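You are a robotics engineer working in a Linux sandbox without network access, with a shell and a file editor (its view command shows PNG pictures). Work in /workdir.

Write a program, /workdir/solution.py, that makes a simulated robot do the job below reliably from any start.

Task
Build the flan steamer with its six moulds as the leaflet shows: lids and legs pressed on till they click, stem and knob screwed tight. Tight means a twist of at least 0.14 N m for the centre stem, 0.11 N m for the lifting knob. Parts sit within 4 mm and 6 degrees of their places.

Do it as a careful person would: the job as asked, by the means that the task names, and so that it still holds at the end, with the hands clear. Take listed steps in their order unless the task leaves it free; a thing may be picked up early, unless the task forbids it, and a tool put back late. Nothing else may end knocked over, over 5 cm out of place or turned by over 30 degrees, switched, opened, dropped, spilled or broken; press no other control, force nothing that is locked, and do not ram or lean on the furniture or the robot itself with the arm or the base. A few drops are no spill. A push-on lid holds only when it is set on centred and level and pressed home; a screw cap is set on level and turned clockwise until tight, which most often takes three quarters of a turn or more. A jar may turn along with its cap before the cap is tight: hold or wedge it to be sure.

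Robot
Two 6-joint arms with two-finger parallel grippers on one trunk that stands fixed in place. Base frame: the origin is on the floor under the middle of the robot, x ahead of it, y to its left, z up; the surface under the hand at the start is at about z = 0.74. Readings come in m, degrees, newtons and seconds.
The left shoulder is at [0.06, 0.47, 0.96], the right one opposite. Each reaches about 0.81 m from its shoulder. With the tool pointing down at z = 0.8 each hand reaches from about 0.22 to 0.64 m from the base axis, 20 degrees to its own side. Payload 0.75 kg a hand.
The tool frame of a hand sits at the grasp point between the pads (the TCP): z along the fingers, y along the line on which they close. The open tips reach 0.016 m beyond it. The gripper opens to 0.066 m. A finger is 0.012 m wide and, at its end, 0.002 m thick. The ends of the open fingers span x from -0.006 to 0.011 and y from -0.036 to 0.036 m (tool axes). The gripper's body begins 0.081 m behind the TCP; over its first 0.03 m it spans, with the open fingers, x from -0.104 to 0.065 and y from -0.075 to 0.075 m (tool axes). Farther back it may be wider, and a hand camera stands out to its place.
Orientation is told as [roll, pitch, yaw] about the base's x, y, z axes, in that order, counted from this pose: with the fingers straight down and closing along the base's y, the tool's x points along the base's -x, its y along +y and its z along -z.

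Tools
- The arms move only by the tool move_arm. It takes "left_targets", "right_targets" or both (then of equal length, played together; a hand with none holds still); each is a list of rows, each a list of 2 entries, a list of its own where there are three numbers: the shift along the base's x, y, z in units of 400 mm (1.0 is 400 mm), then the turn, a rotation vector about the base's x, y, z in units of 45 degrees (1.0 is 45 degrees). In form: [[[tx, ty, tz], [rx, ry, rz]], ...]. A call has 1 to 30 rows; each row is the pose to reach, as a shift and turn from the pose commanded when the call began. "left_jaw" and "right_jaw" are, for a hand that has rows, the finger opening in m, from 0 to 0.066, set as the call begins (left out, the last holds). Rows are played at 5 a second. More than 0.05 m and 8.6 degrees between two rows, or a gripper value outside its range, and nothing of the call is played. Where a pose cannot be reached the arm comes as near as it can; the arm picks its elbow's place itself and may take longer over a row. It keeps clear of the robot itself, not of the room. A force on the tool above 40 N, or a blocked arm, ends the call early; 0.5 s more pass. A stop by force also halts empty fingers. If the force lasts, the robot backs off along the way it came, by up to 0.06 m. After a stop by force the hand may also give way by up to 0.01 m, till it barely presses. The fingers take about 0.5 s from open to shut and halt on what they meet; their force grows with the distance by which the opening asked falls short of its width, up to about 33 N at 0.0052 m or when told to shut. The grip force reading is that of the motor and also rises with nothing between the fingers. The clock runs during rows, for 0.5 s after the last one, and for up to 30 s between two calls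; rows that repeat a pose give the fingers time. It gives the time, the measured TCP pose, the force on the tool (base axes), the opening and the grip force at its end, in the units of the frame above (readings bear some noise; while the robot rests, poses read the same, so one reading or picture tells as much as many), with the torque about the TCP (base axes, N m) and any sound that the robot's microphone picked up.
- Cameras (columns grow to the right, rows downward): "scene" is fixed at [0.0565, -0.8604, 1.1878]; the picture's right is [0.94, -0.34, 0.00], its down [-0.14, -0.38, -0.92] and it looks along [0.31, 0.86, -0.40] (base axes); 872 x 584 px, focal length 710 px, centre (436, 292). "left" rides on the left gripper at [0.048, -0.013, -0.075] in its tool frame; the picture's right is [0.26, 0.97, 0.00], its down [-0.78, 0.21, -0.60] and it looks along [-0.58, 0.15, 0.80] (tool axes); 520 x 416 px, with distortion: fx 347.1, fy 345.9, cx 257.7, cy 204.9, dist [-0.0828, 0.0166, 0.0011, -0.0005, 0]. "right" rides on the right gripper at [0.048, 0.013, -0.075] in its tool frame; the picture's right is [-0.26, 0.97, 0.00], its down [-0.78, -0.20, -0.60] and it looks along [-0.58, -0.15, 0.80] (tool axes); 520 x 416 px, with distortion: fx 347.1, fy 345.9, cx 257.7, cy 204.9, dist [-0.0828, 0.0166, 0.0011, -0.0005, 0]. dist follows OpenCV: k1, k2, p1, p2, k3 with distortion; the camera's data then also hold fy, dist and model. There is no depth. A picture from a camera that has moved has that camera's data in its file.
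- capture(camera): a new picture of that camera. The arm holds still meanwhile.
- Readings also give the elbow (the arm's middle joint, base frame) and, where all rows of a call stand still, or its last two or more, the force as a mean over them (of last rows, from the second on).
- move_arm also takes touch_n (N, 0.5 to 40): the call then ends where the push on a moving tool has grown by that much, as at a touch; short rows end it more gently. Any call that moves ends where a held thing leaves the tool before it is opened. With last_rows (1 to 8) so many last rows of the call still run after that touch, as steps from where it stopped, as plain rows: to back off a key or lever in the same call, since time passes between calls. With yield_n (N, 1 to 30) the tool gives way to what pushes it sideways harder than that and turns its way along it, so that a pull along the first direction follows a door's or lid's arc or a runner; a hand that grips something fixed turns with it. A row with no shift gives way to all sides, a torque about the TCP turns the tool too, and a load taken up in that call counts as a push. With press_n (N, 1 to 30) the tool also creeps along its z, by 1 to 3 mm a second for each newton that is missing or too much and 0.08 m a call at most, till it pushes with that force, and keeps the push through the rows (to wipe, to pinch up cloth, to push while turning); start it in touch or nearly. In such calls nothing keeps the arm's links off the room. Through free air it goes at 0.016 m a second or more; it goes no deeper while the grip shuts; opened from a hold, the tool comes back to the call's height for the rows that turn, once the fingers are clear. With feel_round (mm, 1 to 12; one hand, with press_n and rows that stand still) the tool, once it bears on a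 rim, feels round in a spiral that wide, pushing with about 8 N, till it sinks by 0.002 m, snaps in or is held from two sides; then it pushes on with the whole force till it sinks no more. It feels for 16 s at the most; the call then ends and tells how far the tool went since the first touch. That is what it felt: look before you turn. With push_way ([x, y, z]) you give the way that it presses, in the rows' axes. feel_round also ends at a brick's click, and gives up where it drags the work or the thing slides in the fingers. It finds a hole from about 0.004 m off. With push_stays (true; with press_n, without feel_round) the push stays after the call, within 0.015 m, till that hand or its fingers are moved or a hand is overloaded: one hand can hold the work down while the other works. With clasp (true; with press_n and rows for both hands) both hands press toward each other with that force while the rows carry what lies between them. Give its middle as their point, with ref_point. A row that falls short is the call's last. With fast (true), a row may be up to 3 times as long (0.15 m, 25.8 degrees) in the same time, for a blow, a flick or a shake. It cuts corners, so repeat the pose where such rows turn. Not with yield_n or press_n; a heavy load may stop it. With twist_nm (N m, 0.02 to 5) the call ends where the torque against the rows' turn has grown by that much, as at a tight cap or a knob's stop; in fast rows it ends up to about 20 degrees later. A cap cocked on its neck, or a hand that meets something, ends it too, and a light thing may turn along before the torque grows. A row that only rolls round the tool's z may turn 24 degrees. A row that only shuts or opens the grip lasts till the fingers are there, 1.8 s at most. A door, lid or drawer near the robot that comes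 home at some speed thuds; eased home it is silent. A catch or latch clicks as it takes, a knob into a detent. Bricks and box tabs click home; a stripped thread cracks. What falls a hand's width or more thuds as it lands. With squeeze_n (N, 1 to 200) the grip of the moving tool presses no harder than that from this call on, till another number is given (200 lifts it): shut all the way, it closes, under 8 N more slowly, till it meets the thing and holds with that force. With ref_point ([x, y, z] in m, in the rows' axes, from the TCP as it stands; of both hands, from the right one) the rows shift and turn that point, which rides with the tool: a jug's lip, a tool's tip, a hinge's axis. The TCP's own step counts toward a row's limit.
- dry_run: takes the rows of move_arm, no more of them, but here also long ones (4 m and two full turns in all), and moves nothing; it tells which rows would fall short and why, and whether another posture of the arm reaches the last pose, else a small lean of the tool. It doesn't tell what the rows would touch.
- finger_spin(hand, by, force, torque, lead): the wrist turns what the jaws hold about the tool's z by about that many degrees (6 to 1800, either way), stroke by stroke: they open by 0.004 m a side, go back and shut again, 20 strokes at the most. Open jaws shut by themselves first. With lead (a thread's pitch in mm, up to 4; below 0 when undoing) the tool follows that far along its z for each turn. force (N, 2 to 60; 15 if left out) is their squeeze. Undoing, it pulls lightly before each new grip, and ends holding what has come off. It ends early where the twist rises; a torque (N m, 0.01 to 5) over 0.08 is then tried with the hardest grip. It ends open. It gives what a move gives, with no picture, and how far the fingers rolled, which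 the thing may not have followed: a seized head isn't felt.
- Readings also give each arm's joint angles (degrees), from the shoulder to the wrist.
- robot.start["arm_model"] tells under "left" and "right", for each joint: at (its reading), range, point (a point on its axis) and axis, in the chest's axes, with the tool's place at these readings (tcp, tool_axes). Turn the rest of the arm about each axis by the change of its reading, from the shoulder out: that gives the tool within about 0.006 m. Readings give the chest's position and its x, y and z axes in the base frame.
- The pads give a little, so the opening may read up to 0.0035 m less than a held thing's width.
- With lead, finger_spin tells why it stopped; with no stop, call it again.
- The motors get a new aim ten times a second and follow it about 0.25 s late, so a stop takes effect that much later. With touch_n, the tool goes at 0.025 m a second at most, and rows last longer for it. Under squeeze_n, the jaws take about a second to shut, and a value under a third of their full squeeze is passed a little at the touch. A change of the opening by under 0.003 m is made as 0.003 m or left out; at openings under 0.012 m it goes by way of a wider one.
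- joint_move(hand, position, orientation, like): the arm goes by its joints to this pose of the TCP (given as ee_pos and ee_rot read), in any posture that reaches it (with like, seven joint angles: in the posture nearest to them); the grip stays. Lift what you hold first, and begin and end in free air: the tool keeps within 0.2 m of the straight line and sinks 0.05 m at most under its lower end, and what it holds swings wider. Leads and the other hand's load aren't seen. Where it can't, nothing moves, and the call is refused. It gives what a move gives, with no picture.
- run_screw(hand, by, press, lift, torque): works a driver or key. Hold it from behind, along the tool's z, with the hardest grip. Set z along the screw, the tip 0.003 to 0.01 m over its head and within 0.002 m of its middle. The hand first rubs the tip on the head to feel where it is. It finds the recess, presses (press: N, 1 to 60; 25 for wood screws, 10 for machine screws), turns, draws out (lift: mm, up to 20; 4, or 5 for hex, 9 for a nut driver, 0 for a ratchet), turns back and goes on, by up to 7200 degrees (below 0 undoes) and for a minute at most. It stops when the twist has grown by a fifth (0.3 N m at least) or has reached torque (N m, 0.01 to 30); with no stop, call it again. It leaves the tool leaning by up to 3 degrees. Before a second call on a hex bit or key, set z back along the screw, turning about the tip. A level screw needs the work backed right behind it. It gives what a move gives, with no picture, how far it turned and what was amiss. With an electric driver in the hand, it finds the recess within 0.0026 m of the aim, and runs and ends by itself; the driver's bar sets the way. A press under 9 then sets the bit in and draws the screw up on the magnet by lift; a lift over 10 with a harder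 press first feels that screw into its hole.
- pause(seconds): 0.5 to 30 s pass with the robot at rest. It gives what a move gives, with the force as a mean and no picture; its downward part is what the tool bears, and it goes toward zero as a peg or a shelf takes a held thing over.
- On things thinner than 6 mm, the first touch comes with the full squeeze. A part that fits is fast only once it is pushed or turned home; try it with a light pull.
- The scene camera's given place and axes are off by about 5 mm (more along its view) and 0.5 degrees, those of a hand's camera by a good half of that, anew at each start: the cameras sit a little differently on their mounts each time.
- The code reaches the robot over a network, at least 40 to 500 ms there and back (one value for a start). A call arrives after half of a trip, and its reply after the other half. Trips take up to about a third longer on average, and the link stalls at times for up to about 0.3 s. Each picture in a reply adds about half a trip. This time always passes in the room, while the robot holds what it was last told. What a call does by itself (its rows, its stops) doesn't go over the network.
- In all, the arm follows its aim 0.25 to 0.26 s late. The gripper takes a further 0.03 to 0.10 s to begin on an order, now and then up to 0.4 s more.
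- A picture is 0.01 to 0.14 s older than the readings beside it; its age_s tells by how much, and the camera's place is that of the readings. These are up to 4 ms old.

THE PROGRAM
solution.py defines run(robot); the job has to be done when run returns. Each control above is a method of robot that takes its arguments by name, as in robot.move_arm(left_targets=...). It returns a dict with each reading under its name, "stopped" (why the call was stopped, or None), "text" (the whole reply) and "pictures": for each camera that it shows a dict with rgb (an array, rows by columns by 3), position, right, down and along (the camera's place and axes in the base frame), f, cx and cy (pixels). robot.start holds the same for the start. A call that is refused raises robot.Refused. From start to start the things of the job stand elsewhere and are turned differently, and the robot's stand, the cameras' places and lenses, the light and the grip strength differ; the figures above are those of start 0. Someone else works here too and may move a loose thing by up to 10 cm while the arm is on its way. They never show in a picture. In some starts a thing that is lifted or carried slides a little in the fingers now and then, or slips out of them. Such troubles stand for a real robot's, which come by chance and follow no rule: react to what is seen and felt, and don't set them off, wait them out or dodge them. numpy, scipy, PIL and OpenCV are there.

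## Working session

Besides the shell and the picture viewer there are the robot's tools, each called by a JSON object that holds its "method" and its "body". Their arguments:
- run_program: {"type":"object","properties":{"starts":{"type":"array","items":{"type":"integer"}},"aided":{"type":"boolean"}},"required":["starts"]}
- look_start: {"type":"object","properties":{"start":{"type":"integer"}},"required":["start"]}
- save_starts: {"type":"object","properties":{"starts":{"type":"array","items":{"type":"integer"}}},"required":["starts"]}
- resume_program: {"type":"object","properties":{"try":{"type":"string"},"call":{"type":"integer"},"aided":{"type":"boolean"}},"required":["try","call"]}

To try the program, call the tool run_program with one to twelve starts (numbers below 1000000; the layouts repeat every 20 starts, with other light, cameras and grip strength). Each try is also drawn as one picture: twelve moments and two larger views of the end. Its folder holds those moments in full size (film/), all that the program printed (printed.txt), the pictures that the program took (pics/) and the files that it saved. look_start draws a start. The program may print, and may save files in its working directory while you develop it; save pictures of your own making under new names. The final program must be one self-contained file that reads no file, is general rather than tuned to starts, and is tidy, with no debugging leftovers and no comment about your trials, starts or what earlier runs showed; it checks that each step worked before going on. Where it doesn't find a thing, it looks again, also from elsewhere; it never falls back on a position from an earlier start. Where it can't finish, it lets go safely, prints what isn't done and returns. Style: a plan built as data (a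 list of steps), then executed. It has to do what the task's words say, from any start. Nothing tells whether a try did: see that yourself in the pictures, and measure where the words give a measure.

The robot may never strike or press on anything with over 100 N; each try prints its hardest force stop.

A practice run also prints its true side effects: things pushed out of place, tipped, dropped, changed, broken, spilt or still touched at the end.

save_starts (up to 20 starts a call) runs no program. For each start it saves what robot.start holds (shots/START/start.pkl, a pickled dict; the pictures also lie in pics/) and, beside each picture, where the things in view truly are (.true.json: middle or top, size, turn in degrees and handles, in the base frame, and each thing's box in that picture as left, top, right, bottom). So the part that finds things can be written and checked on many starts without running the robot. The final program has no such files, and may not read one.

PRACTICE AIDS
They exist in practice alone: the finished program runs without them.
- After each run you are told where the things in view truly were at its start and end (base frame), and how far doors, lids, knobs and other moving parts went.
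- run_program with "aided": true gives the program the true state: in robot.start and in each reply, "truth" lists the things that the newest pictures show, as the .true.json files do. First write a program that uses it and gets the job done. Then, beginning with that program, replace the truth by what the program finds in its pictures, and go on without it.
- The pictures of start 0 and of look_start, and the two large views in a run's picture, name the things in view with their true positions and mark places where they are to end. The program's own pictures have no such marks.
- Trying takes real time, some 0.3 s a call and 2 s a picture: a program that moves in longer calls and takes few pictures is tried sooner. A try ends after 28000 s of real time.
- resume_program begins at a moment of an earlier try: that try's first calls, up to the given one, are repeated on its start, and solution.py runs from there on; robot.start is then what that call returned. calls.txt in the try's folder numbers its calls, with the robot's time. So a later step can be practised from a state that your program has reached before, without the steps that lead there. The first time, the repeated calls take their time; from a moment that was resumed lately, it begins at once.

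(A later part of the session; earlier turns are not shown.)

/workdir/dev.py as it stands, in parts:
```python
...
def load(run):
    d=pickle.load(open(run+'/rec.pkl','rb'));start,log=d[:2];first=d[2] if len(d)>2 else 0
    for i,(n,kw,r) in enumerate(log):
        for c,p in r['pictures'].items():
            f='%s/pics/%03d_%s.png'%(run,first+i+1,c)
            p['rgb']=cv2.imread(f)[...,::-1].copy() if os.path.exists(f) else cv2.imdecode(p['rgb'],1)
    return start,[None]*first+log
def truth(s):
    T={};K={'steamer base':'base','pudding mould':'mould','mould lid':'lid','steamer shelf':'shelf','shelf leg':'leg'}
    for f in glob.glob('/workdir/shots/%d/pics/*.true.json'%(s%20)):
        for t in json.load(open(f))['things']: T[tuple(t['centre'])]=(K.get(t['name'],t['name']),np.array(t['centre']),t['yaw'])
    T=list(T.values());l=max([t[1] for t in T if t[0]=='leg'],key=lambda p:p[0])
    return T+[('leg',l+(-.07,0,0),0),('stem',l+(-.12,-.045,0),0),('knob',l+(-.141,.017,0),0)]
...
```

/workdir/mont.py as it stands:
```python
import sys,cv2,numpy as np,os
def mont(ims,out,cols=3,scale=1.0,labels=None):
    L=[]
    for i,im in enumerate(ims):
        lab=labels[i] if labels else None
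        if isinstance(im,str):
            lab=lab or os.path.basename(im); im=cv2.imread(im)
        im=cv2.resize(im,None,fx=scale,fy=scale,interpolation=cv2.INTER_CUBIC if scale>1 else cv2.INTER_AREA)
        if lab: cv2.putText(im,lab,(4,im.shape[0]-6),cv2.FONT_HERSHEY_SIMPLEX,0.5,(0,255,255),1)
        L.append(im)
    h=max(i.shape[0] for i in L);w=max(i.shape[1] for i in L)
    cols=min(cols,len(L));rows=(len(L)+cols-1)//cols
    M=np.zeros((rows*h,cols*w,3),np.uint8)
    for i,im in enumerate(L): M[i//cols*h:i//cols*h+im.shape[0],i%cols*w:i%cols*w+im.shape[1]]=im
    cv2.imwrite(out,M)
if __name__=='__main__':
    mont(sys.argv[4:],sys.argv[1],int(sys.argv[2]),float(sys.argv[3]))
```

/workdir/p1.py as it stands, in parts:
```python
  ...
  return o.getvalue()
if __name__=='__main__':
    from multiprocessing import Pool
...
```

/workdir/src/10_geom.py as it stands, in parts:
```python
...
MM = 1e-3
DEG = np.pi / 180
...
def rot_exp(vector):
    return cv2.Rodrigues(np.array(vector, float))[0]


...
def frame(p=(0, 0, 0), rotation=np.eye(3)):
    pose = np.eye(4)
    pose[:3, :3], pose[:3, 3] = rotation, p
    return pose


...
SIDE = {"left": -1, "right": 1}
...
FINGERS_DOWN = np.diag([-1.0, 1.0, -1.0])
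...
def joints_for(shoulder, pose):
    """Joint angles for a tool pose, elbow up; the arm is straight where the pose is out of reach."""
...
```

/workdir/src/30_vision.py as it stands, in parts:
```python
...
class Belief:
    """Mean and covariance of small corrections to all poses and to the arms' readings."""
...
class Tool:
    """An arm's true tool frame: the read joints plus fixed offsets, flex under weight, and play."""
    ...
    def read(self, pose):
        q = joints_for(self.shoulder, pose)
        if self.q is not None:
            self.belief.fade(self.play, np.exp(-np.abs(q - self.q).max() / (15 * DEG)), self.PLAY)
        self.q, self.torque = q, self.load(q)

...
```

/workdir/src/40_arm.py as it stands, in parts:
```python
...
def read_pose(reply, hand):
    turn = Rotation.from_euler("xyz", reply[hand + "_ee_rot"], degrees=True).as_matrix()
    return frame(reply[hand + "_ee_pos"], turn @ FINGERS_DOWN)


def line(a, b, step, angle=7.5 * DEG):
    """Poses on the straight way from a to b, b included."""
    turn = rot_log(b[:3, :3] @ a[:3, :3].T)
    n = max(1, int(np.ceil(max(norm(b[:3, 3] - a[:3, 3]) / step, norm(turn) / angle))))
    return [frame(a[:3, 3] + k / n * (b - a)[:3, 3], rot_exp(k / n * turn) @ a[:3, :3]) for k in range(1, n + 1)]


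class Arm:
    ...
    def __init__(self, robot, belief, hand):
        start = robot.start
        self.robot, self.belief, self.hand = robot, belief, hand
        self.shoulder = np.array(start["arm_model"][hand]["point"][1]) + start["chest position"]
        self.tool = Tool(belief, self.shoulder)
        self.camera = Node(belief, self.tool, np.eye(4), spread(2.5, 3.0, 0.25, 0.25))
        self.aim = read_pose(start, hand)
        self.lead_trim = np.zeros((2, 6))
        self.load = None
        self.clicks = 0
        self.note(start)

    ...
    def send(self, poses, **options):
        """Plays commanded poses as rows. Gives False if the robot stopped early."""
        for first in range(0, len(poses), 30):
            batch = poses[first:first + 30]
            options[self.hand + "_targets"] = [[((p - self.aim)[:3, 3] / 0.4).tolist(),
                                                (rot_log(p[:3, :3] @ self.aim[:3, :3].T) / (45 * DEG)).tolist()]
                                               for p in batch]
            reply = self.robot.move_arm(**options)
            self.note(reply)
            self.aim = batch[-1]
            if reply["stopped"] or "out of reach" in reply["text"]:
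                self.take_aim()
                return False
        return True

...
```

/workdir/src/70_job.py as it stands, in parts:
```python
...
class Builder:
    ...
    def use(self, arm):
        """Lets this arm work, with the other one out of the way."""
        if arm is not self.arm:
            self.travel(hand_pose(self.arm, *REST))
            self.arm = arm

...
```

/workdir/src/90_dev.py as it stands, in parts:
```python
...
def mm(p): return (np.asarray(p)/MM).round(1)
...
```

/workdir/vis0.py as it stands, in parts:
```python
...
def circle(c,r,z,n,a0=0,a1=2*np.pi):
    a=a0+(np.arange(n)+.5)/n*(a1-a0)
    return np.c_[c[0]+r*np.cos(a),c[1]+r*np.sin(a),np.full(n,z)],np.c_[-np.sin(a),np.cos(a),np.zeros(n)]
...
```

View /workdir/runs/023_start1/film.png

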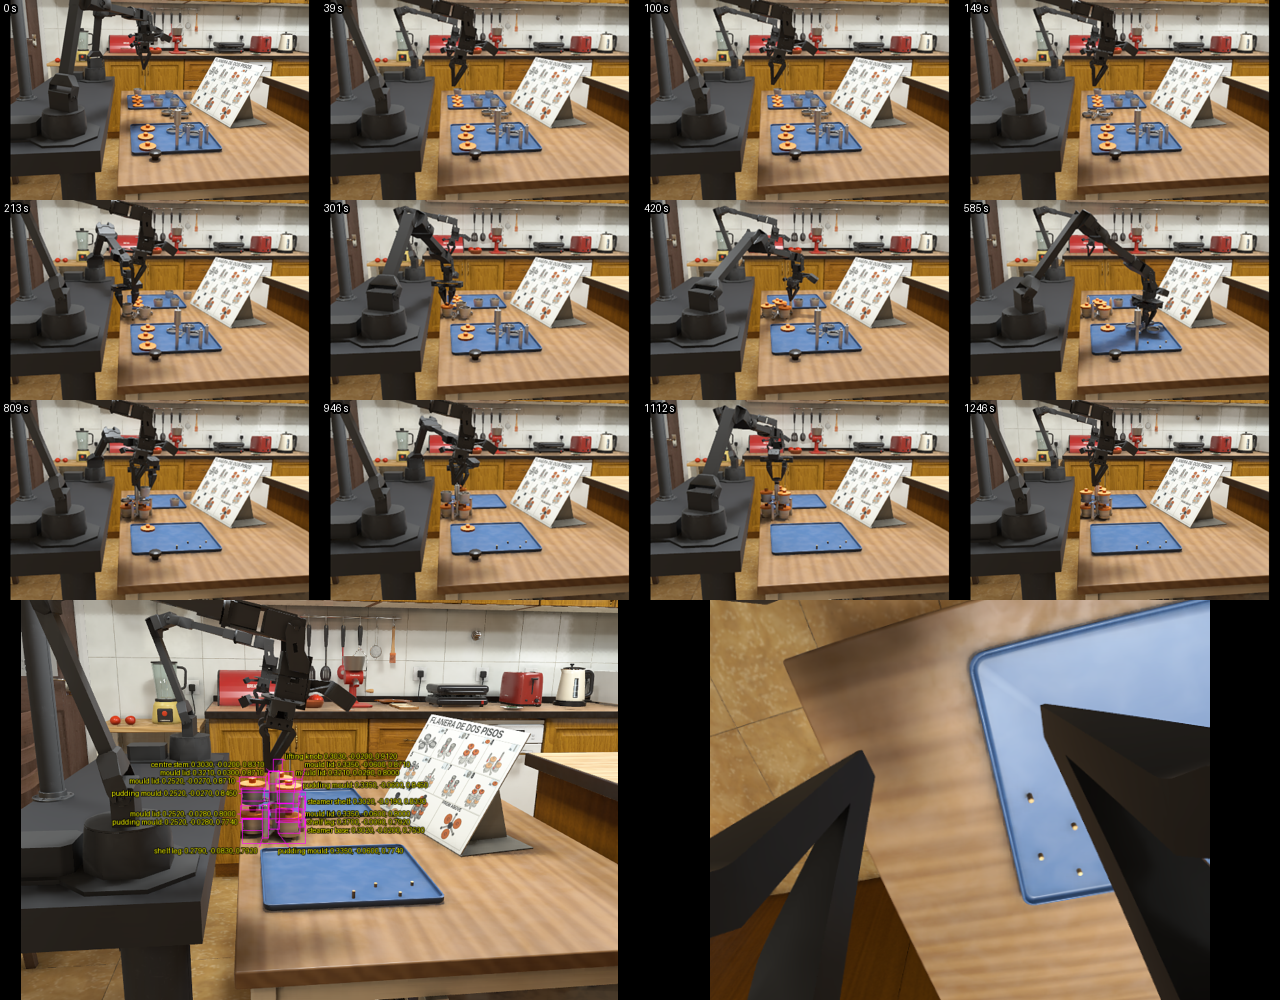

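```bash
cd /workdir; cp -r src old/src2; grep -v "sight\|bear\|settled" runs/023_start1/printed.txt | cut -c1-170 | head -190
```

```text
   0    0s ===== survey parts cpu 0
    base [500 -12]
    shelf [ 489 -254]
    lid [316 148] [314 331] [315 240] [ 322 -396] [ 322 -304] [ 338 -212]
    mould [416 241] [423 127] [516 332] [624 303] [513 131] [325 424]
    stem [ 424 -416]
    knob [ 341 -477]
    leg [ 474 -372] [ 544 -372] [ 509 -416]
    lost [] leaflet [658. -17.] 11 0.21
  38   69s ===== set_up base cpu 77
  38   69s take base right [499.7 -11.6 739.9] yaw 41 lean 16
  46  116s   closed 5.0
  47  117s  set_down [308. -16. 740.]
  #48 move_arm STOP stopped in row 6 (right hand): the force on the tool passed its limit at 40 N (the readings are from after the stop); the commanded pose is now the me
set_up base: a move was stopped
  50  122s  set_down [308. -16. 740.]
  #51 move_arm STOP stopped in row 7 (right hand): the force on the tool passed its limit at 40 N (the readings are from after the stop); the commanded pose is now the me
set_up base: a move was stopped
  53  127s  set_down [308. -16. 740.]
  60  142s ===== put_on mould cpu 87
  61  149s take mould left [325.3 423.7 740. ] yaw -15 lean 8
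  72  166s   closed 50.6
  73  168s  insert [338.8 -54.9 753.5] yaw -16 lean 8
  85  188s   in [-0.5  0.8 -1.1] tilt 0.3 push 9.7
  89  192s   seated [-0.5 -0.1 -0.9]
  89  192s take mould left [416.1 240.8 744. ] yaw -30 lean 0
  95  204s   closed 52.4
  96  206s  insert [255.  -21.6 752.7] yaw -30 lean -0
 107  225s   in [0.1 0.9 0.7] tilt 0.4 push 6.3
 111  229s   seated [-0.2  0.4 -0.6]
 111  229s take mould left [515.4 331.5 744. ] yaw -15 lean 0
 117  242s   closed 50.3
 118  244s  insert [325.4  35.3 752.3] yaw -15 lean -0
 124  255s   in [ 0.4  0.1 -0.5] tilt 0.5 push 8.0
 128  260s   seated [ 0.2  0.2 -0.5]
 128  260s ===== put_on lid cpu 99
 129  266s take lid right [ 322.2 -395.7  744. ] yaw 75 lean -0
 138  279s   closed 15.9
 139  281s  insert [255.  -19.7 787.4] yaw 75 lean -0
 150  298s   in [0.8 0.4 1.7] tilt 0.2 push 6.8
  #152 move_arm   heard: snap
 157  312s take lid left [313.4 331.3 744.1] yaw -30 lean -0
 169  328s   closed 16.3
 170  330s  insert [325.4  35.7 787.7] yaw -30 lean -0
 181  347s   in [0.1 0.1 1.1] tilt 0.6 push 9.5
  #186 move_arm   heard: snap
 191  364s take lid right [ 322.1 -303.9  744. ] yaw 30 lean -0
 196  372s   closed 16.4
 197  373s  insert [338.1 -53.1 787.7] yaw 30 lean -0
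 208  390s   in [-0.4 -0.4  1.3] tilt 0.3 push 6.8
  #211 move_arm   heard: snap
 215  400s ===== put_on leg cpu 106
 215  400s take leg right [ 474.  -372.2  744. ] yaw 45 lean -8
 222  411s   closed 12.3
 223  412s  insert [372.8  -0.3 752. ] yaw 45 lean -8
 233  429s   in [-0.4  0.4  1.4] tilt 0.3 push 3.3
 243  442s   closed 4.6
  #249 move_arm   heard: snap
 252  453s take leg right [ 508.1 -416.5  744. ] yaw 0 lean -4
 258  464s   closed 12.5
 259  466s  insert [262.1  41.4 751.3] yaw 0 lean -5
 266  480s   in [ 0. -0.  2.] tilt 0.4 push 5.1
 281  498s   closed 4.6
  #286 move_arm   heard: snap
 289  509s take leg right [ 544.1 -372.   744. ] yaw 15 lean 0
 295  520s   closed 12.4
 296  522s  insert [280.9 -74.6 751.2] yaw 15 lean 0
 306  538s   in [-0.3 -0.4  1.5] tilt 0.2 push 8.4
 316  551s   closed 4.6
  #322 move_arm   heard: snap
 325  562s ===== put_on shelf cpu 114
 325  562s take shelf right [ 488.7 -254.3  744. ] yaw 30 lean 0
 337  583s   closed 21.6
 338  585s  insert [304.5 -11.  819.5] yaw 30 lean -1
 350  607s   in [ 0.1 -0.7 -0. ] tilt 0.4 push 12.8
 354  612s   seated [-0.1  0.3  0.1]
 354  612s ===== put_on stem cpu 127
 354  612s take stem right [ 424.  -416.4  743.9] yaw 0 lean 0
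 360  625s   closed 22.8
 361  627s  insert [303.2 -14.6 752.9] yaw -0 lean 0
 376  654s   in [-0.  -0.5  3.6] tilt 0.2 push 8.2
 380  659s   seated [-0.   0.3  0.3]
 380  659s ===== tighten stem cpu 134
 383  670s    roll -0 q6 -130 twist -0.02 push -0 z 924.6
 385  673s   closed 22.3
 387  680s    roll 290 q6 159 twist 0.02 push 17 z 884.9
 391  690s    roll -315 q6 -155 twist -0.00 push -0 z 887.2
 398  699s   closed 22.8
 400  708s    roll 316 q6 159 twist 0.02 push 15 z 881.4
 404  717s    roll -315 q6 -155 twist -0.02 push -1 z 882.2
 406  719s   closed 22.3
 408  727s    roll 315 q6 159 twist 0.04 push 15 z 882.9
 412  736s    roll -316 q6 -155 twist 0.00 push -1 z 882.3
 414  738s   closed 22.8
 416  749s    roll 316 q6 159 twist 0.05 push 11 z 880.9
 420  758s    roll -315 q6 -156 twist -0.01 push 1 z 881.9
 425  764s   closed 22.3
  #427 move_arm STOP stopped in row 21 (right hand): the torque grew by the amount asked; the commanded pose is now the measured one stopped in row 21 (right hand): the t
 428  772s    roll 316 q6 53 twist -0.03 push -7 z 881.3
 430  774s    roll 3 q6 55 twist 0.23 push 12 z 881.0
 431  775s    roll 3 q6 57 twist 0.23 push 11 z 881.0
 432  777s    roll 3 q6 60 twist 0.24 push 11 z 881.0
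 433  778s    roll 3 q6 63 twist 0.31 push 13 z 881.0
 434  779s    roll 3 q6 66 twist 0.31 push 17 z 880.8
 435  780s    roll 3 q6 69 twist 0.41 push 18 z 880.3
 438  785s ===== put_on mould cpu 144
 439  790s take mould left [423.  127.5 744. ] yaw -45 lean 8
 446  803s   closed 52.4
 447  804s  insert [334.7 -58.9 823.3] yaw -45 lean 7
 457  822s   in [-0.1 -0.5 -0.6] tilt 0.3 push -1.4
 461  826s   seated [-0.2  0.3 -0.6]
 461  826s take mould left [513.2 132.5 743.9] yaw -30 lean 4
 468  839s   closed 52.1
 469  841s  insert [251.6 -25.9 823.1] yaw -30 lean 4
 481  862s   in [ 0.3 -0.7  0.3] tilt 0.5 push 6.9
 485  867s   seated [-0.1 -0.4 -0.1]
 485  867s take mould left [623.9 304.1 740. ] yaw 15 lean 4
 496  888s   closed 52.2
 497  889s  insert [321.   30.1 822.5] yaw 15 lean 4
 507  908s   in [-0.1 -0.7  1.3] tilt 0.4 push 0.5
 511  913s   seated [-0.5  0.2 -0.1]
 511  913s ===== put_on lid cpu 158
 511  913s take lid left [314.2 239.7 744.2] yaw -30 lean -0
 517  924s   closed 16.4
 518  926s  insert [321.2  30.7 858.4] yaw -30 lean -0
 529  944s   in [ 0.2 -0.3  1.3] tilt 0.2 push 8.6
  #534 move_arm   heard: snap
 539  960s take lid right [ 337.9 -212.2  744.1] yaw 30 lean -0
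 545  970s   closed 16.4
 546  972s  insert [251.3 -26.7 857.9] yaw 30 lean -0
 551  982s   in [1.1 1.  2. ] tilt 0.2 push 5.7
  #553 move_arm   heard: snap
 558  995s take lid left [315.  148.3 744. ] yaw 0 lean 8
put_on lid: a lid is not where it was
 562 1003s SEARCH lid [315.  148.3 744. ]
 565 1008s take lid left [396.5 170.1 744. ] yaw -45 lean 8
 577 1024s   closed 15.9
 578 1026s  insert [334.3 -57.3 858.5] yaw -45 lean 8
 585 1039s   in [ 0.5 -0.   3.3] tilt 0.6 push 13.9
  #587 move_arm   heard: snap
 591 1047s ===== put_on knob cpu 166
 592 1053s take knob right [ 340.7 -477.   740.1] yaw 91 lean -0
 600 1065s   closed 38.5
 601 1067s  insert [303.  -19.1 898.9] yaw 92 lean 0
 608 1081s   in [ 0.  -1.3  6.1] tilt 0.5 push 13.5
 612 1086s   seated [-0.1 -0.3  1. ]
 612 1086s ===== tighten knob cpu 170
 615 1094s    roll -0 q6 -142 twist -0.01 push 1 z 975.6
 621 1104s   closed 38.5
 623 1112s    roll 302 q6 159 twist 0.03 push 16 z 932.5
 627 1120s    roll -315 q6 -155 twist -0.01 push 0 z 933.2
 628 1121s   closed 38.5
 630 1129s    roll 316 q6 159 twist 0.05 push 13 z 931.7
 634 1137s    roll -315 q6 -155 twist 0.02 push -0 z 934.6
 636 1140s   closed 38.5
 638 1148s    roll 316 q6 159 twist 0.03 push 10 z 931.8
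 642 1156s    roll -315 q6 -155 twist -0.02 push 0 z 931.2
 644 1159s   closed 38.5
 646 1167s    roll 316 q6 159 twist 0.05 push 16 z 931.2
 650 1175s    roll -315 q6 -155 twist 0.03 push -1 z 931.7
 656 1184s   closed 38.5
 658 1191s    roll 316 q6 159 twist 0.03 push 19 z 928.0
 662 1199s    roll -315 q6 -155 twist -0.03 push 1 z 930.3
 663 1200s   closed 38.5
 665 1209s    roll 316 q6 160 twist 0.04 push 16 z 928.7
 669 1217s    roll -315 q6 -155 twist -0.00 push -0 z 930.2
 671 1220s   closed 38.5
  #673 move_arm STOP stopped in row 28 (right hand): the torque grew by the amount asked; the commanded pose is now the measured one stopped in row 28 (right hand): the t
 674 1229s    roll 315 q6 133 twist -0.03 push -3 z 929.5
 676 1232s    roll 3 q6 135 twist 0.22 push 13 z 929.4
 677 1233s    roll 3 q6 138 twist 0.18 push 12 z 929.4
 678 1234s    roll 3 q6 142 twist 0.21 push 12 z 929.4
 679 1235s    roll 3 q6 143 twist 0.52 push 19 z 929.3
The steamer is built.
 683 1246s END cpu 178
```

```bash
cd /workdir; cat > show.py <<'E'
"""show.py run first last: readings of calls"""
from dev import *
s,L=load(sys.argv[1])
for i in range(int(sys.argv[2]),int(sys.argv[3])+1):
    n,k,r=L[i-1]
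    h='left' if 'left_targets' in k or k.get('hand')=='left' else 'right'
    if n=='capture': print(i,n,k['camera']);continue
    rows=k.get(h+'_targets',[])
    print(i,n,h,len(rows),{a:b for a,b in k.items() if 'targets' not in a and a not in('position','orientation','hand')},'t%.1f'%r['t'],mm(r[h+'_ee_pos']),np.array(r[h+'_ee_rot']),'F',np.array(r[h+'_force']),'M',r[h+'_moment'],'w%.1f'%(r[h+'_grip_width']/MM),'q',np.array(r[h+'_joint angles']).round().astype(int)[[0,1,3,4,5,6]])
    if len(sys.argv)>4: print(np.array([np.r_[np.array(a)*400,np.array(b)*45] for a,b in rows]))
E
python show.py runs/023_start1 46 60; python show.py runs/023_start1 48 48 v; python show.py runs/023_start1 51 51 v; grep -n "^  4[0-9]\|^  5[0-9]" runs/023_start1/printed.txt | cut -c1-150
```

```text
46 move_arm right 2 {'right_jaw': 0.0} t115.5 [500.8 -12.5 773.6] [ -1.1 -16.3  44.7] F [-1.5 -1.9  0.2] M [0.16, -0.1, 0.01] w5.0 q [47 61 45 -2 57  3]
47 move_arm right 5 {} t117.2 [496.6 -15.8 775.5] [ -1.1 -14.5  44.7] F [ 18.8  21.2 -10.8] M [0.08, -0.04, 0.05] w5.1 q [47 61 45 -2 60  3]
48 move_arm right 15 {} t119.1 [479.7 -27.3 774.8] [-1.3 -9.2 45.5] F [ -9.5 -10.9  -3. ] M [0.16, -0.11, 0.0] w5.1 q [47 60 46 -2 65  2]
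49 joint_move right 0 {} t120.0 [479.5 -27.4 772.4] [-1.3 -9.2 45.4] F [ 7.   7.  -1.1] M [-0.04, 0.23, 0.02] w5.0 q [47 61 46 -2 64  2]
50 move_arm right 6 {} t121.9 [477.8 -29.1 796.7] [-1.3 -8.5 45.3] F [ 0.5  0.6 -8.3] M [0.13, -0.14, 0.01] w5.0 q [47 58 46 -2 68  2]
51 move_arm right 15 {} t124.0 [448.5 -33.  782.5] [-1.4 -3.8 47.8] F [-7.9 -9.4 -2.4] M [0.15, -0.06, -0.01] w5.0 q [49 58 50 -2 69  2]
52 joint_move right 0 {} t124.9 [449.4 -33.2 781.1] [-1.4 -3.8 47.7] F [ 3.5  3.4 -3. ] M [-0.12, 0.14, 0.0] w5.0 q [49 58 49 -2 69  2]
53 move_arm right 6 {} t126.8 [447.6 -33.8 804.3] [-1.4 -3.2 47.7] F [ 1.6  0.5 -8.4] M [0.18, -0.1, 0.06] w5.0 q [49 56 48 -2 72  2]
54 move_arm right 15 {} t130.6 [305.8 -17.8 792.4] [ -0.9 -15.7  63.3] F [-0.6 -0.9 -0.8] M [-0.07, 0.08, -0.05] w5.0 q [62 36 92 -1 36 -1]
55 capture right
56 move_arm right 8 {} t137.3 [306.9 -17.2 770.1] [ -0.9 -16.1  62.9] F [-0.5 -0.1  8. ] M [-0.32, 0.24, -0.05] w5.0 q [62 38 92 -1 33  0]
57 move_arm right 3 {} t138.6 [306.4 -17.4 770.3] [ -0.9 -15.9  62.9] F [-1.5 -2.9 -3.4] M [0.01, -0.11, -0.01] w5.0 q [62 38 92 -1 34  0]
58 move_arm right 2 {'right_jaw': 0.022} t139.9 [307.1 -16.4 770.7] [ -0.9 -16.2  63. ] F [ 0.5  0.3 -0.6] M [-0.18, 0.15, -0.01] w21.9 q [62 38 92 -1 33  0]
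59 move_arm right 6 {} t141.8 [307.8 -13.5 806.4] [ -0.8 -16.3  63. ] F [ 0.1  0.1 -5.6] M [0.12, -0.1, -0.01] w21.9 q [62 35 91 -1 38 -1]
60 capture right
48 move_arm right 15 {} t119.1 [479.7 -27.3 774.8] [-1.3 -9.2 45.5] F [ -9.5 -10.9  -3. ] M [0.16, -0.11, 0.0] w5.1 q [47 60 46 -2 65  2]
[[  -2.1   -2.1  -18.8   -1.     1.    -0. ]
 [  -4.1   -4.1    6.3   -1.3    1.3   -0. ]
 [  -5.4   -5.5   36.2   -1.3    1.3   -0. ]
 [  -5.4   -5.5   36.2   -1.3    1.3   -0. ]
 [ -33.1    1.6   27.6   -1.7    1.6    2.8]
 [ -59.     7.2   26.8   -1.6    1.4    5.5]
 [ -86.    10.    25.5   -1.5    1.3    8.1]
 [-113.8    9.8   23.6   -1.5    1.1   10.8]
 [-142.     6.5   21.3   -1.4    0.9   13.4]
 [-170.5    0.2   18.6   -1.3    0.8   16. ]
 [-198.9   -9.2   15.4   -1.2    0.6   18.6]
 [-200.8  -13.5  -23.6   -3.1    2.1   18.3]
 [-200.9  -13.6  -41.    -3.1    2.1   18.3]
 [-200.9  -13.6  -41.    -3.1    2.1   18.3]
 [-200.9  -13.6  -41.    -3.1    2.1   18.3]]
51 move_arm right 15 {} t124.0 [448.5 -33.  782.5] [-1.4 -3.8 47.8] F [-7.9 -9.4 -2.4] M [0.15, -0.06, -0.01] w5.0 q [49 58 50 -2 69  2]
[[  -1.2   -1.1   -4.7   -0.4    0.4   -0.1]
 [  -2.5   -2.4   15.9   -0.5    0.5   -0.1]
 [  -3.5   -3.4   37.7   -0.4    0.5   -0.1]
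 [  -3.5   -3.4   37.7   -0.4    0.5   -0.1]
 [ -28.7    5.5   28.6   -0.2    0.3    2.7]
 [ -51.6   12.6   27.     0.6   -0.3    5.3]
 [ -75.7   17.1   25.     1.4   -1.     7.9]
 [-100.7   18.8   22.7    2.2   -1.6   10.5]
 [-126.4   17.7   20.1    3.1   -2.2   13. ]
 [-152.5   13.8   17.1    4.    -2.8   15.6]
 [-178.7    7.1   13.8    4.8   -3.3   18.1]
 [-180.6    2.7  -25.1    2.9   -1.9   17.8]
 [-180.6    2.7  -42.5    2.9   -1.9   17.7]
 [-180.6    2.7  -42.5    2.9   -1.9   17.7]
 [-180.6    2.7  -42.5    2.9   -1.9   17.7]]
12:  41  106s    sight base 1 s3.0 0.82 [500.3 -11.8 739.9]
13:  43  110s    sight base 1 s0.7 0.77 [500.5 -11.8 739.9]
14:  45  114s   settled [-0.4 -0.2  0.1] q [47 61 45 -2 57  3]
15:  46  116s   closed 5.0
16:  47  117s  set_down [308. -16. 740.]
19:  50  122s  set_down [308. -16. 740.]
22:  53  127s  set_down [308. -16. 740.]
23:  55  131s    sight base 1 s0.1 0.15 [ 8.2  0.1 33.7]
24:  55  131s    sight base 1 s3.0 0.23 [ 8.2  0.1 33.7]
```

```bash
cd /workdir; cat > k1.py <<'E'
from dev import *
import matplotlib; matplotlib.use('Agg'); import matplotlib.pyplot as plt
def series(run):
    s,L=load(run);out={h:[] for h in SIDE}
    for h in SIDE:
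        sh=np.array(s['arm_model'][h]['point'][1])+s['chest position'];T=Tool(Belief(),sh);aim=None;qp=None
        for i,e in enumerate(L):
            n,k,r=e
            if n=='joint_move' and k['hand']==h: aim=frame(k['position'],Rotation.from_euler('xyz',k['orientation'],degrees=True).as_matrix()@FINGERS_DOWN)
            elif n=='move_arm' and h+'_targets' in k and aim is not None:
                t,w=k[h+'_targets'][-1];aim=frame(aim[:3,3]+np.array(t)*.4,rot_exp(np.array(w)*45*DEG)@aim[:3,:3])
                if r['stopped'] or 'out of reach' in r['text']: continue
            else: continue
            q=joints_for(sh,read_pose(r,h));qa=joints_for(sh,aim)
            if qp is not None: out[h].append((i+1,(q-qp)/DEG,(qa-q)/DEG,T.load(q),np.array(r[h+'_force']),q/DEG))
            qp=q
    return out
if __name__=='__main__':
    runs=sys.argv[1:];fig,ax=plt.subplots(len(runs),4,figsize=(16,3.2*len(runs)),squeeze=False)
    for a,run in zip(ax,runs):
        o=series(run)
        for k,h in enumerate(SIDE):
            if not o[h]: continue
            n,d,b,l,F,q=[np.array(x) for x in zip(*o[h])]
            for j in (1,2):
                c=np.where(d[:,j]>.1,'b',np.where(d[:,j]<-.1,'r','0.7'));a[2*k+j-1].scatter(l[:,j],b[:,j],c=c,s=8);a[2*k+j-1].set_title('%s %s J%d'%(run[5:],h,j+1))
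                x=np.array([l[:,j].min(),l[:,j].max()]);a[2*k+j-1].plot(x,[-.25-2.4*x,-.1-2*x][j-1],'k')
    plt.tight_layout();plt.savefig('tmp/a.png',dpi=75)
E
python k1.py runs/023_start1 runs/023_start0
```

```text
Traceback (most recent call last):
  File "/workdir/k1.py", line 2, in <module>
    import matplotlib; matplotlib.use('Agg'); import matplotlib.pyplot as plt
    ^^^^^^^^^^^^^^^^^
ModuleNotFoundError: No module named 'matplotlib'
```

View /workdir/tmp/a.png

```text
The path /workdir/tmp/a.png does not exist. Please provide a valid path.
```

```bash
cd /workdir; cat > plot.py <<'E'
import numpy as np,cv2
def panel(sets,title='',size=(400,280),lim=None):
    """sets: list of (x,y,bgr colour or array of colours)"""
    W,H=size;im=np.full((H,W,3),255,np.uint8)
    X=np.concatenate([np.ravel(s[0]) for s in sets]);Y=np.concatenate([np.ravel(s[1]) for s in sets])
    x0,x1,y0,y1=lim or (X.min(),X.max()+1e-9,Y.min(),Y.max()+1e-9)
    px=lambda x:int(45+(x-x0)/(x1-x0)*(W-55));py=lambda y:int(H-22-(y-y0)/(y1-y0)*(H-45))
    for v in np.linspace(x0,x1,5): cv2.line(im,(px(v),20),(px(v),H-20),(225,225,225));cv2.putText(im,'%.3g'%v,(px(v)-15,H-6),0,.35,(0,0,0))
    for v in np.linspace(y0,y1,5): cv2.line(im,(45,py(v)),(W-10,py(v)),(225,225,225));cv2.putText(im,'%.3g'%v,(2,py(v)+3),0,.35,(0,0,0))
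    for x,y,c in sets:
        for a,b in zip(np.ravel(x),np.ravel(y)): cv2.circle(im,(px(a),py(b)),2,c,-1)
    cv2.putText(im,title,(50,13),0,.45,(0,0,0));return im
def grid(panels,cols,out='tmp/a.png'):
    while len(panels)%cols: panels.append(np.full_like(panels[0],255))
    cv2.imwrite(out,np.vstack([np.hstack(panels[i:i+cols]) for i in range(0,len(panels),cols)]))
E
python - <<'E'
s=open('k1.py').read()
s=s.replace("import matplotlib; matplotlib.use('Agg'); import matplotlib.pyplot as plt","from plot import *")
s=s[:s.index("if __name__")]+'''if __name__=='__main__':
    P=[]
    for run in sys.argv[1:]:
        o=series(run)
        for k,h in enumerate(SIDE):
            n,d,b,l,F,q=[np.array(x) for x in zip(*o[h])]
            for j in (1,2):
                x=np.linspace(l[:,j].min(),l[:,j].max(),30);u,w=d[:,j]>.1,d[:,j]<-.1
                P.append(panel([(l[~u&~w,j],b[~u&~w,j],(190,190,190)),(l[u,j],b[u,j],(255,0,0)),(l[w,j],b[w,j],(0,0,255)),(x,[-.25-2.4*x,-.1-2*x][j-1],(0,0,0))],'%s %s J%d'%(run[5:],h,j+1)))
    grid(P,4)
'''
open('k1.py','w').write(s)
E
python k1.py runs/023_start1 runs/023_start0
```

```text
(no output)
```

View /workdir/tmp/a.png

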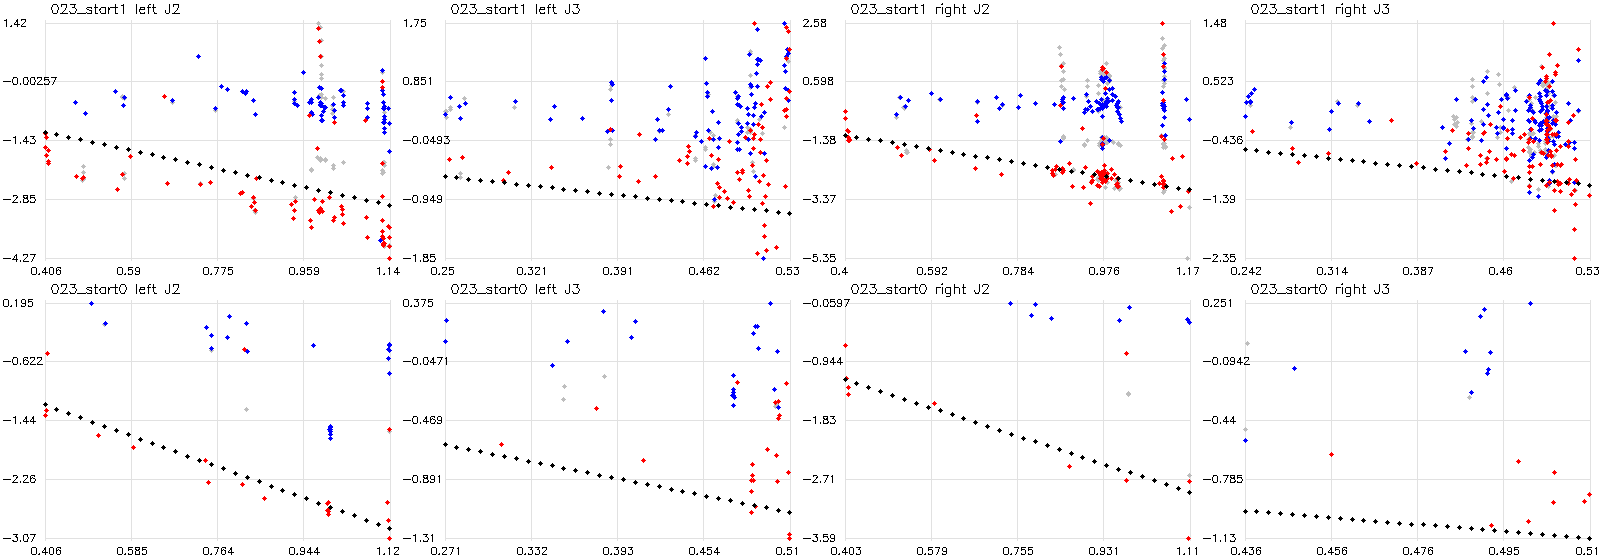

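```bash
cd /workdir; ls runs/023_start1/film; python mont.py tmp/a.png 2 1 runs/023_start1/v0041.jpg runs/023_start1/v0043.jpg runs/023_start1/v0055.jpg runs/023_start1/v0060.jpg; python - <<'E'
from dev import *
s,L=load('runs/023_start1')
for i in (47,48,50,51): print(L[i-1][2]['text'].replace('\n',' | ')[:900],'\n')
print([ (t['centre'],t['tilt']) for i in (43,55,60) for t in L[i-1][2]['truth'] if t['name']=='steamer base'])
E
```

```text
00_0s.png
01_39s.png
02_100s.png
03_149s.png
04_213s.png
05_301s.png
06_420s.png
07_585s.png
08_809s.png
09_946s.png
10_1112s.png
11_1246s.png
t: 117.2 | left_ee_pos: [0.2773, 0.4519, 1.0004] | left_ee_rot: [-0.3, 9.9, 0.1] | left_force: [1.1, 0.2, -0.3] | left_moment: [-0.03, 0.02, -0.02] | left_grip_width: 0.066 | left_gripper_force: 0.1 | left_joint angles: [3.9, -18.8, 0.0, 121.5, 1.0, 87.1, 3.8] | left_elbow: [0.0202, 0.4729, 1.2631] | right_ee_pos: [0.4966, -0.0158, 0.7755] | right_ee_rot: [-1.1, -14.5, 44.7] | right_force: [18.8, 21.2, -10.8] | right_moment: [0.08, -0.04, 0.05] | right_grip_width: 0.0051 | right_gripper_force: 33.4 | right_joint angles: [46.6, 61.4, 0.0, 44.6, -1.9, 59.7, 2.8] | right_elbow: [0.26, -0.258, 1.051] | right joints allow a turn about the tool's z of: [170.0, -170.0] | chest position: [0.0002, 0.0001, 0.96] | chest axes: [[1.0, 0.0, -0.0001], [0.0, 1.0, 0.0], [0.0001, 0.0, 1.0]] 

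t: 119.1 | left_ee_pos: [0.2773, 0.4519, 1.0004] | left_ee_rot: [-0.3, 9.8, 0.1] | left_force: [0.1, -0.5, -0.6] | left_moment: [0.01, -0.09, 0.01] | left_grip_width: 0.066 | left_gripper_force: 0.2 | left_joint angles: [3.8, -18.8, 0.0, 121.5, 1.0, 87.1, 3.7] | left_elbow: [0.0202, 0.4729, 1.2631] | right_ee_pos: [0.4797, -0.0273, 0.7748] | right_ee_rot: [-1.3, -9.2, 45.5] | right_force: [-9.5, -10.9, -3.0] | right_moment: [0.16, -0.11, 0.0] | right_grip_width: 0.0051 | right_gripper_force: 32.7 | right_joint angles: [47.0, 60.5, 0.0, 45.8, -1.7, 64.7, 2.2] | right_elbow: [0.2581, -0.2579, 1.056] | right joints allow a turn about the tool's z of: [170.0, -170.0] | chest position: [0.0002, 0.0001, 0.96] | chest axes: [[1.0, 0.0, -0.0001], [0.0, 1.0, 0.0], [0.0001, 0.0, 1.0]] | stops so far: 1, the hardest at 40 N | stopped in row 6 (right hand): the force on the tool passed its limit at  

t: 121.9 | left_ee_pos: [0.2774, 0.4519, 1.0006] | left_ee_rot: [-0.3, 9.8, 0.1] | left_force: [-1.2, 0.0, -1.2] | left_moment: [-0.01, -0.1, 0.0] | left_grip_width: 0.066 | left_gripper_force: 0.1 | left_joint angles: [3.8, -18.8, 0.0, 121.5, 1.0, 87.2, 3.7] | left_elbow: [0.0202, 0.4729, 1.2631] | right_ee_pos: [0.4778, -0.0291, 0.7967] | right_ee_rot: [-1.3, -8.5, 45.3] | right_force: [0.5, 0.6, -8.3] | right_moment: [0.13, -0.14, 0.01] | right_grip_width: 0.005 | right_gripper_force: 33.1 | right_joint angles: [47.0, 58.4, 0.0, 45.5, -1.7, 67.6, 2.4] | right_elbow: [0.255, -0.26, 1.066] | right joints allow a turn about the tool's z of: [170.0, -170.0] | chest position: [0.0003, 0.0001, 0.96] | chest axes: [[1.0, 0.0, -0.0001], [0.0, 1.0, 0.0], [0.0001, 0.0, 1.0]] | stops so far: 1, the hardest at 40 N 

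t: 124.0 | left_ee_pos: [0.2774, 0.4519, 1.0006] | left_ee_rot: [-0.3, 9.8, 0.1] | left_force: [-0.8, -0.4, 0.0] | left_moment: [0.05, -0.1, 0.0] | left_grip_width: 0.066 | left_gripper_force: 0.0 | left_joint angles: [3.8, -18.8, 0.0, 121.5, 1.0, 87.2, 3.7] | left_elbow: [0.0202, 0.4729, 1.2631] | right_ee_pos: [0.4485, -0.033, 0.7825] | right_ee_rot: [-1.4, -3.8, 47.8] | right_force: [-7.9, -9.4, -2.4] | right_moment: [0.15, -0.06, -0.01] | right_grip_width: 0.005 | right_gripper_force: 32.5 | right_joint angles: [48.8, 57.5, 0.0, 49.7, -1.6, 69.0, 1.5] | right_elbow: [0.248, -0.255, 1.071] | right joints allow a turn about the tool's z of: [170.0, -170.0] | chest position: [0.0002, 0.0001, 0.96] | chest axes: [[1.0, 0.0, -0.0001], [0.0, 1.0, 0.0], [0.0001, 0.0, 1.0]] | stops so far: 2, the hardest at 40 N | stopped in row 7 (right hand): the force on the tool passed its limit at 40 N  

[([0.501, -0.012, 0.753], 0), ([0.307, -0.015, 0.777], 12), ([0.307, -0.014, 0.753], 0)]
```

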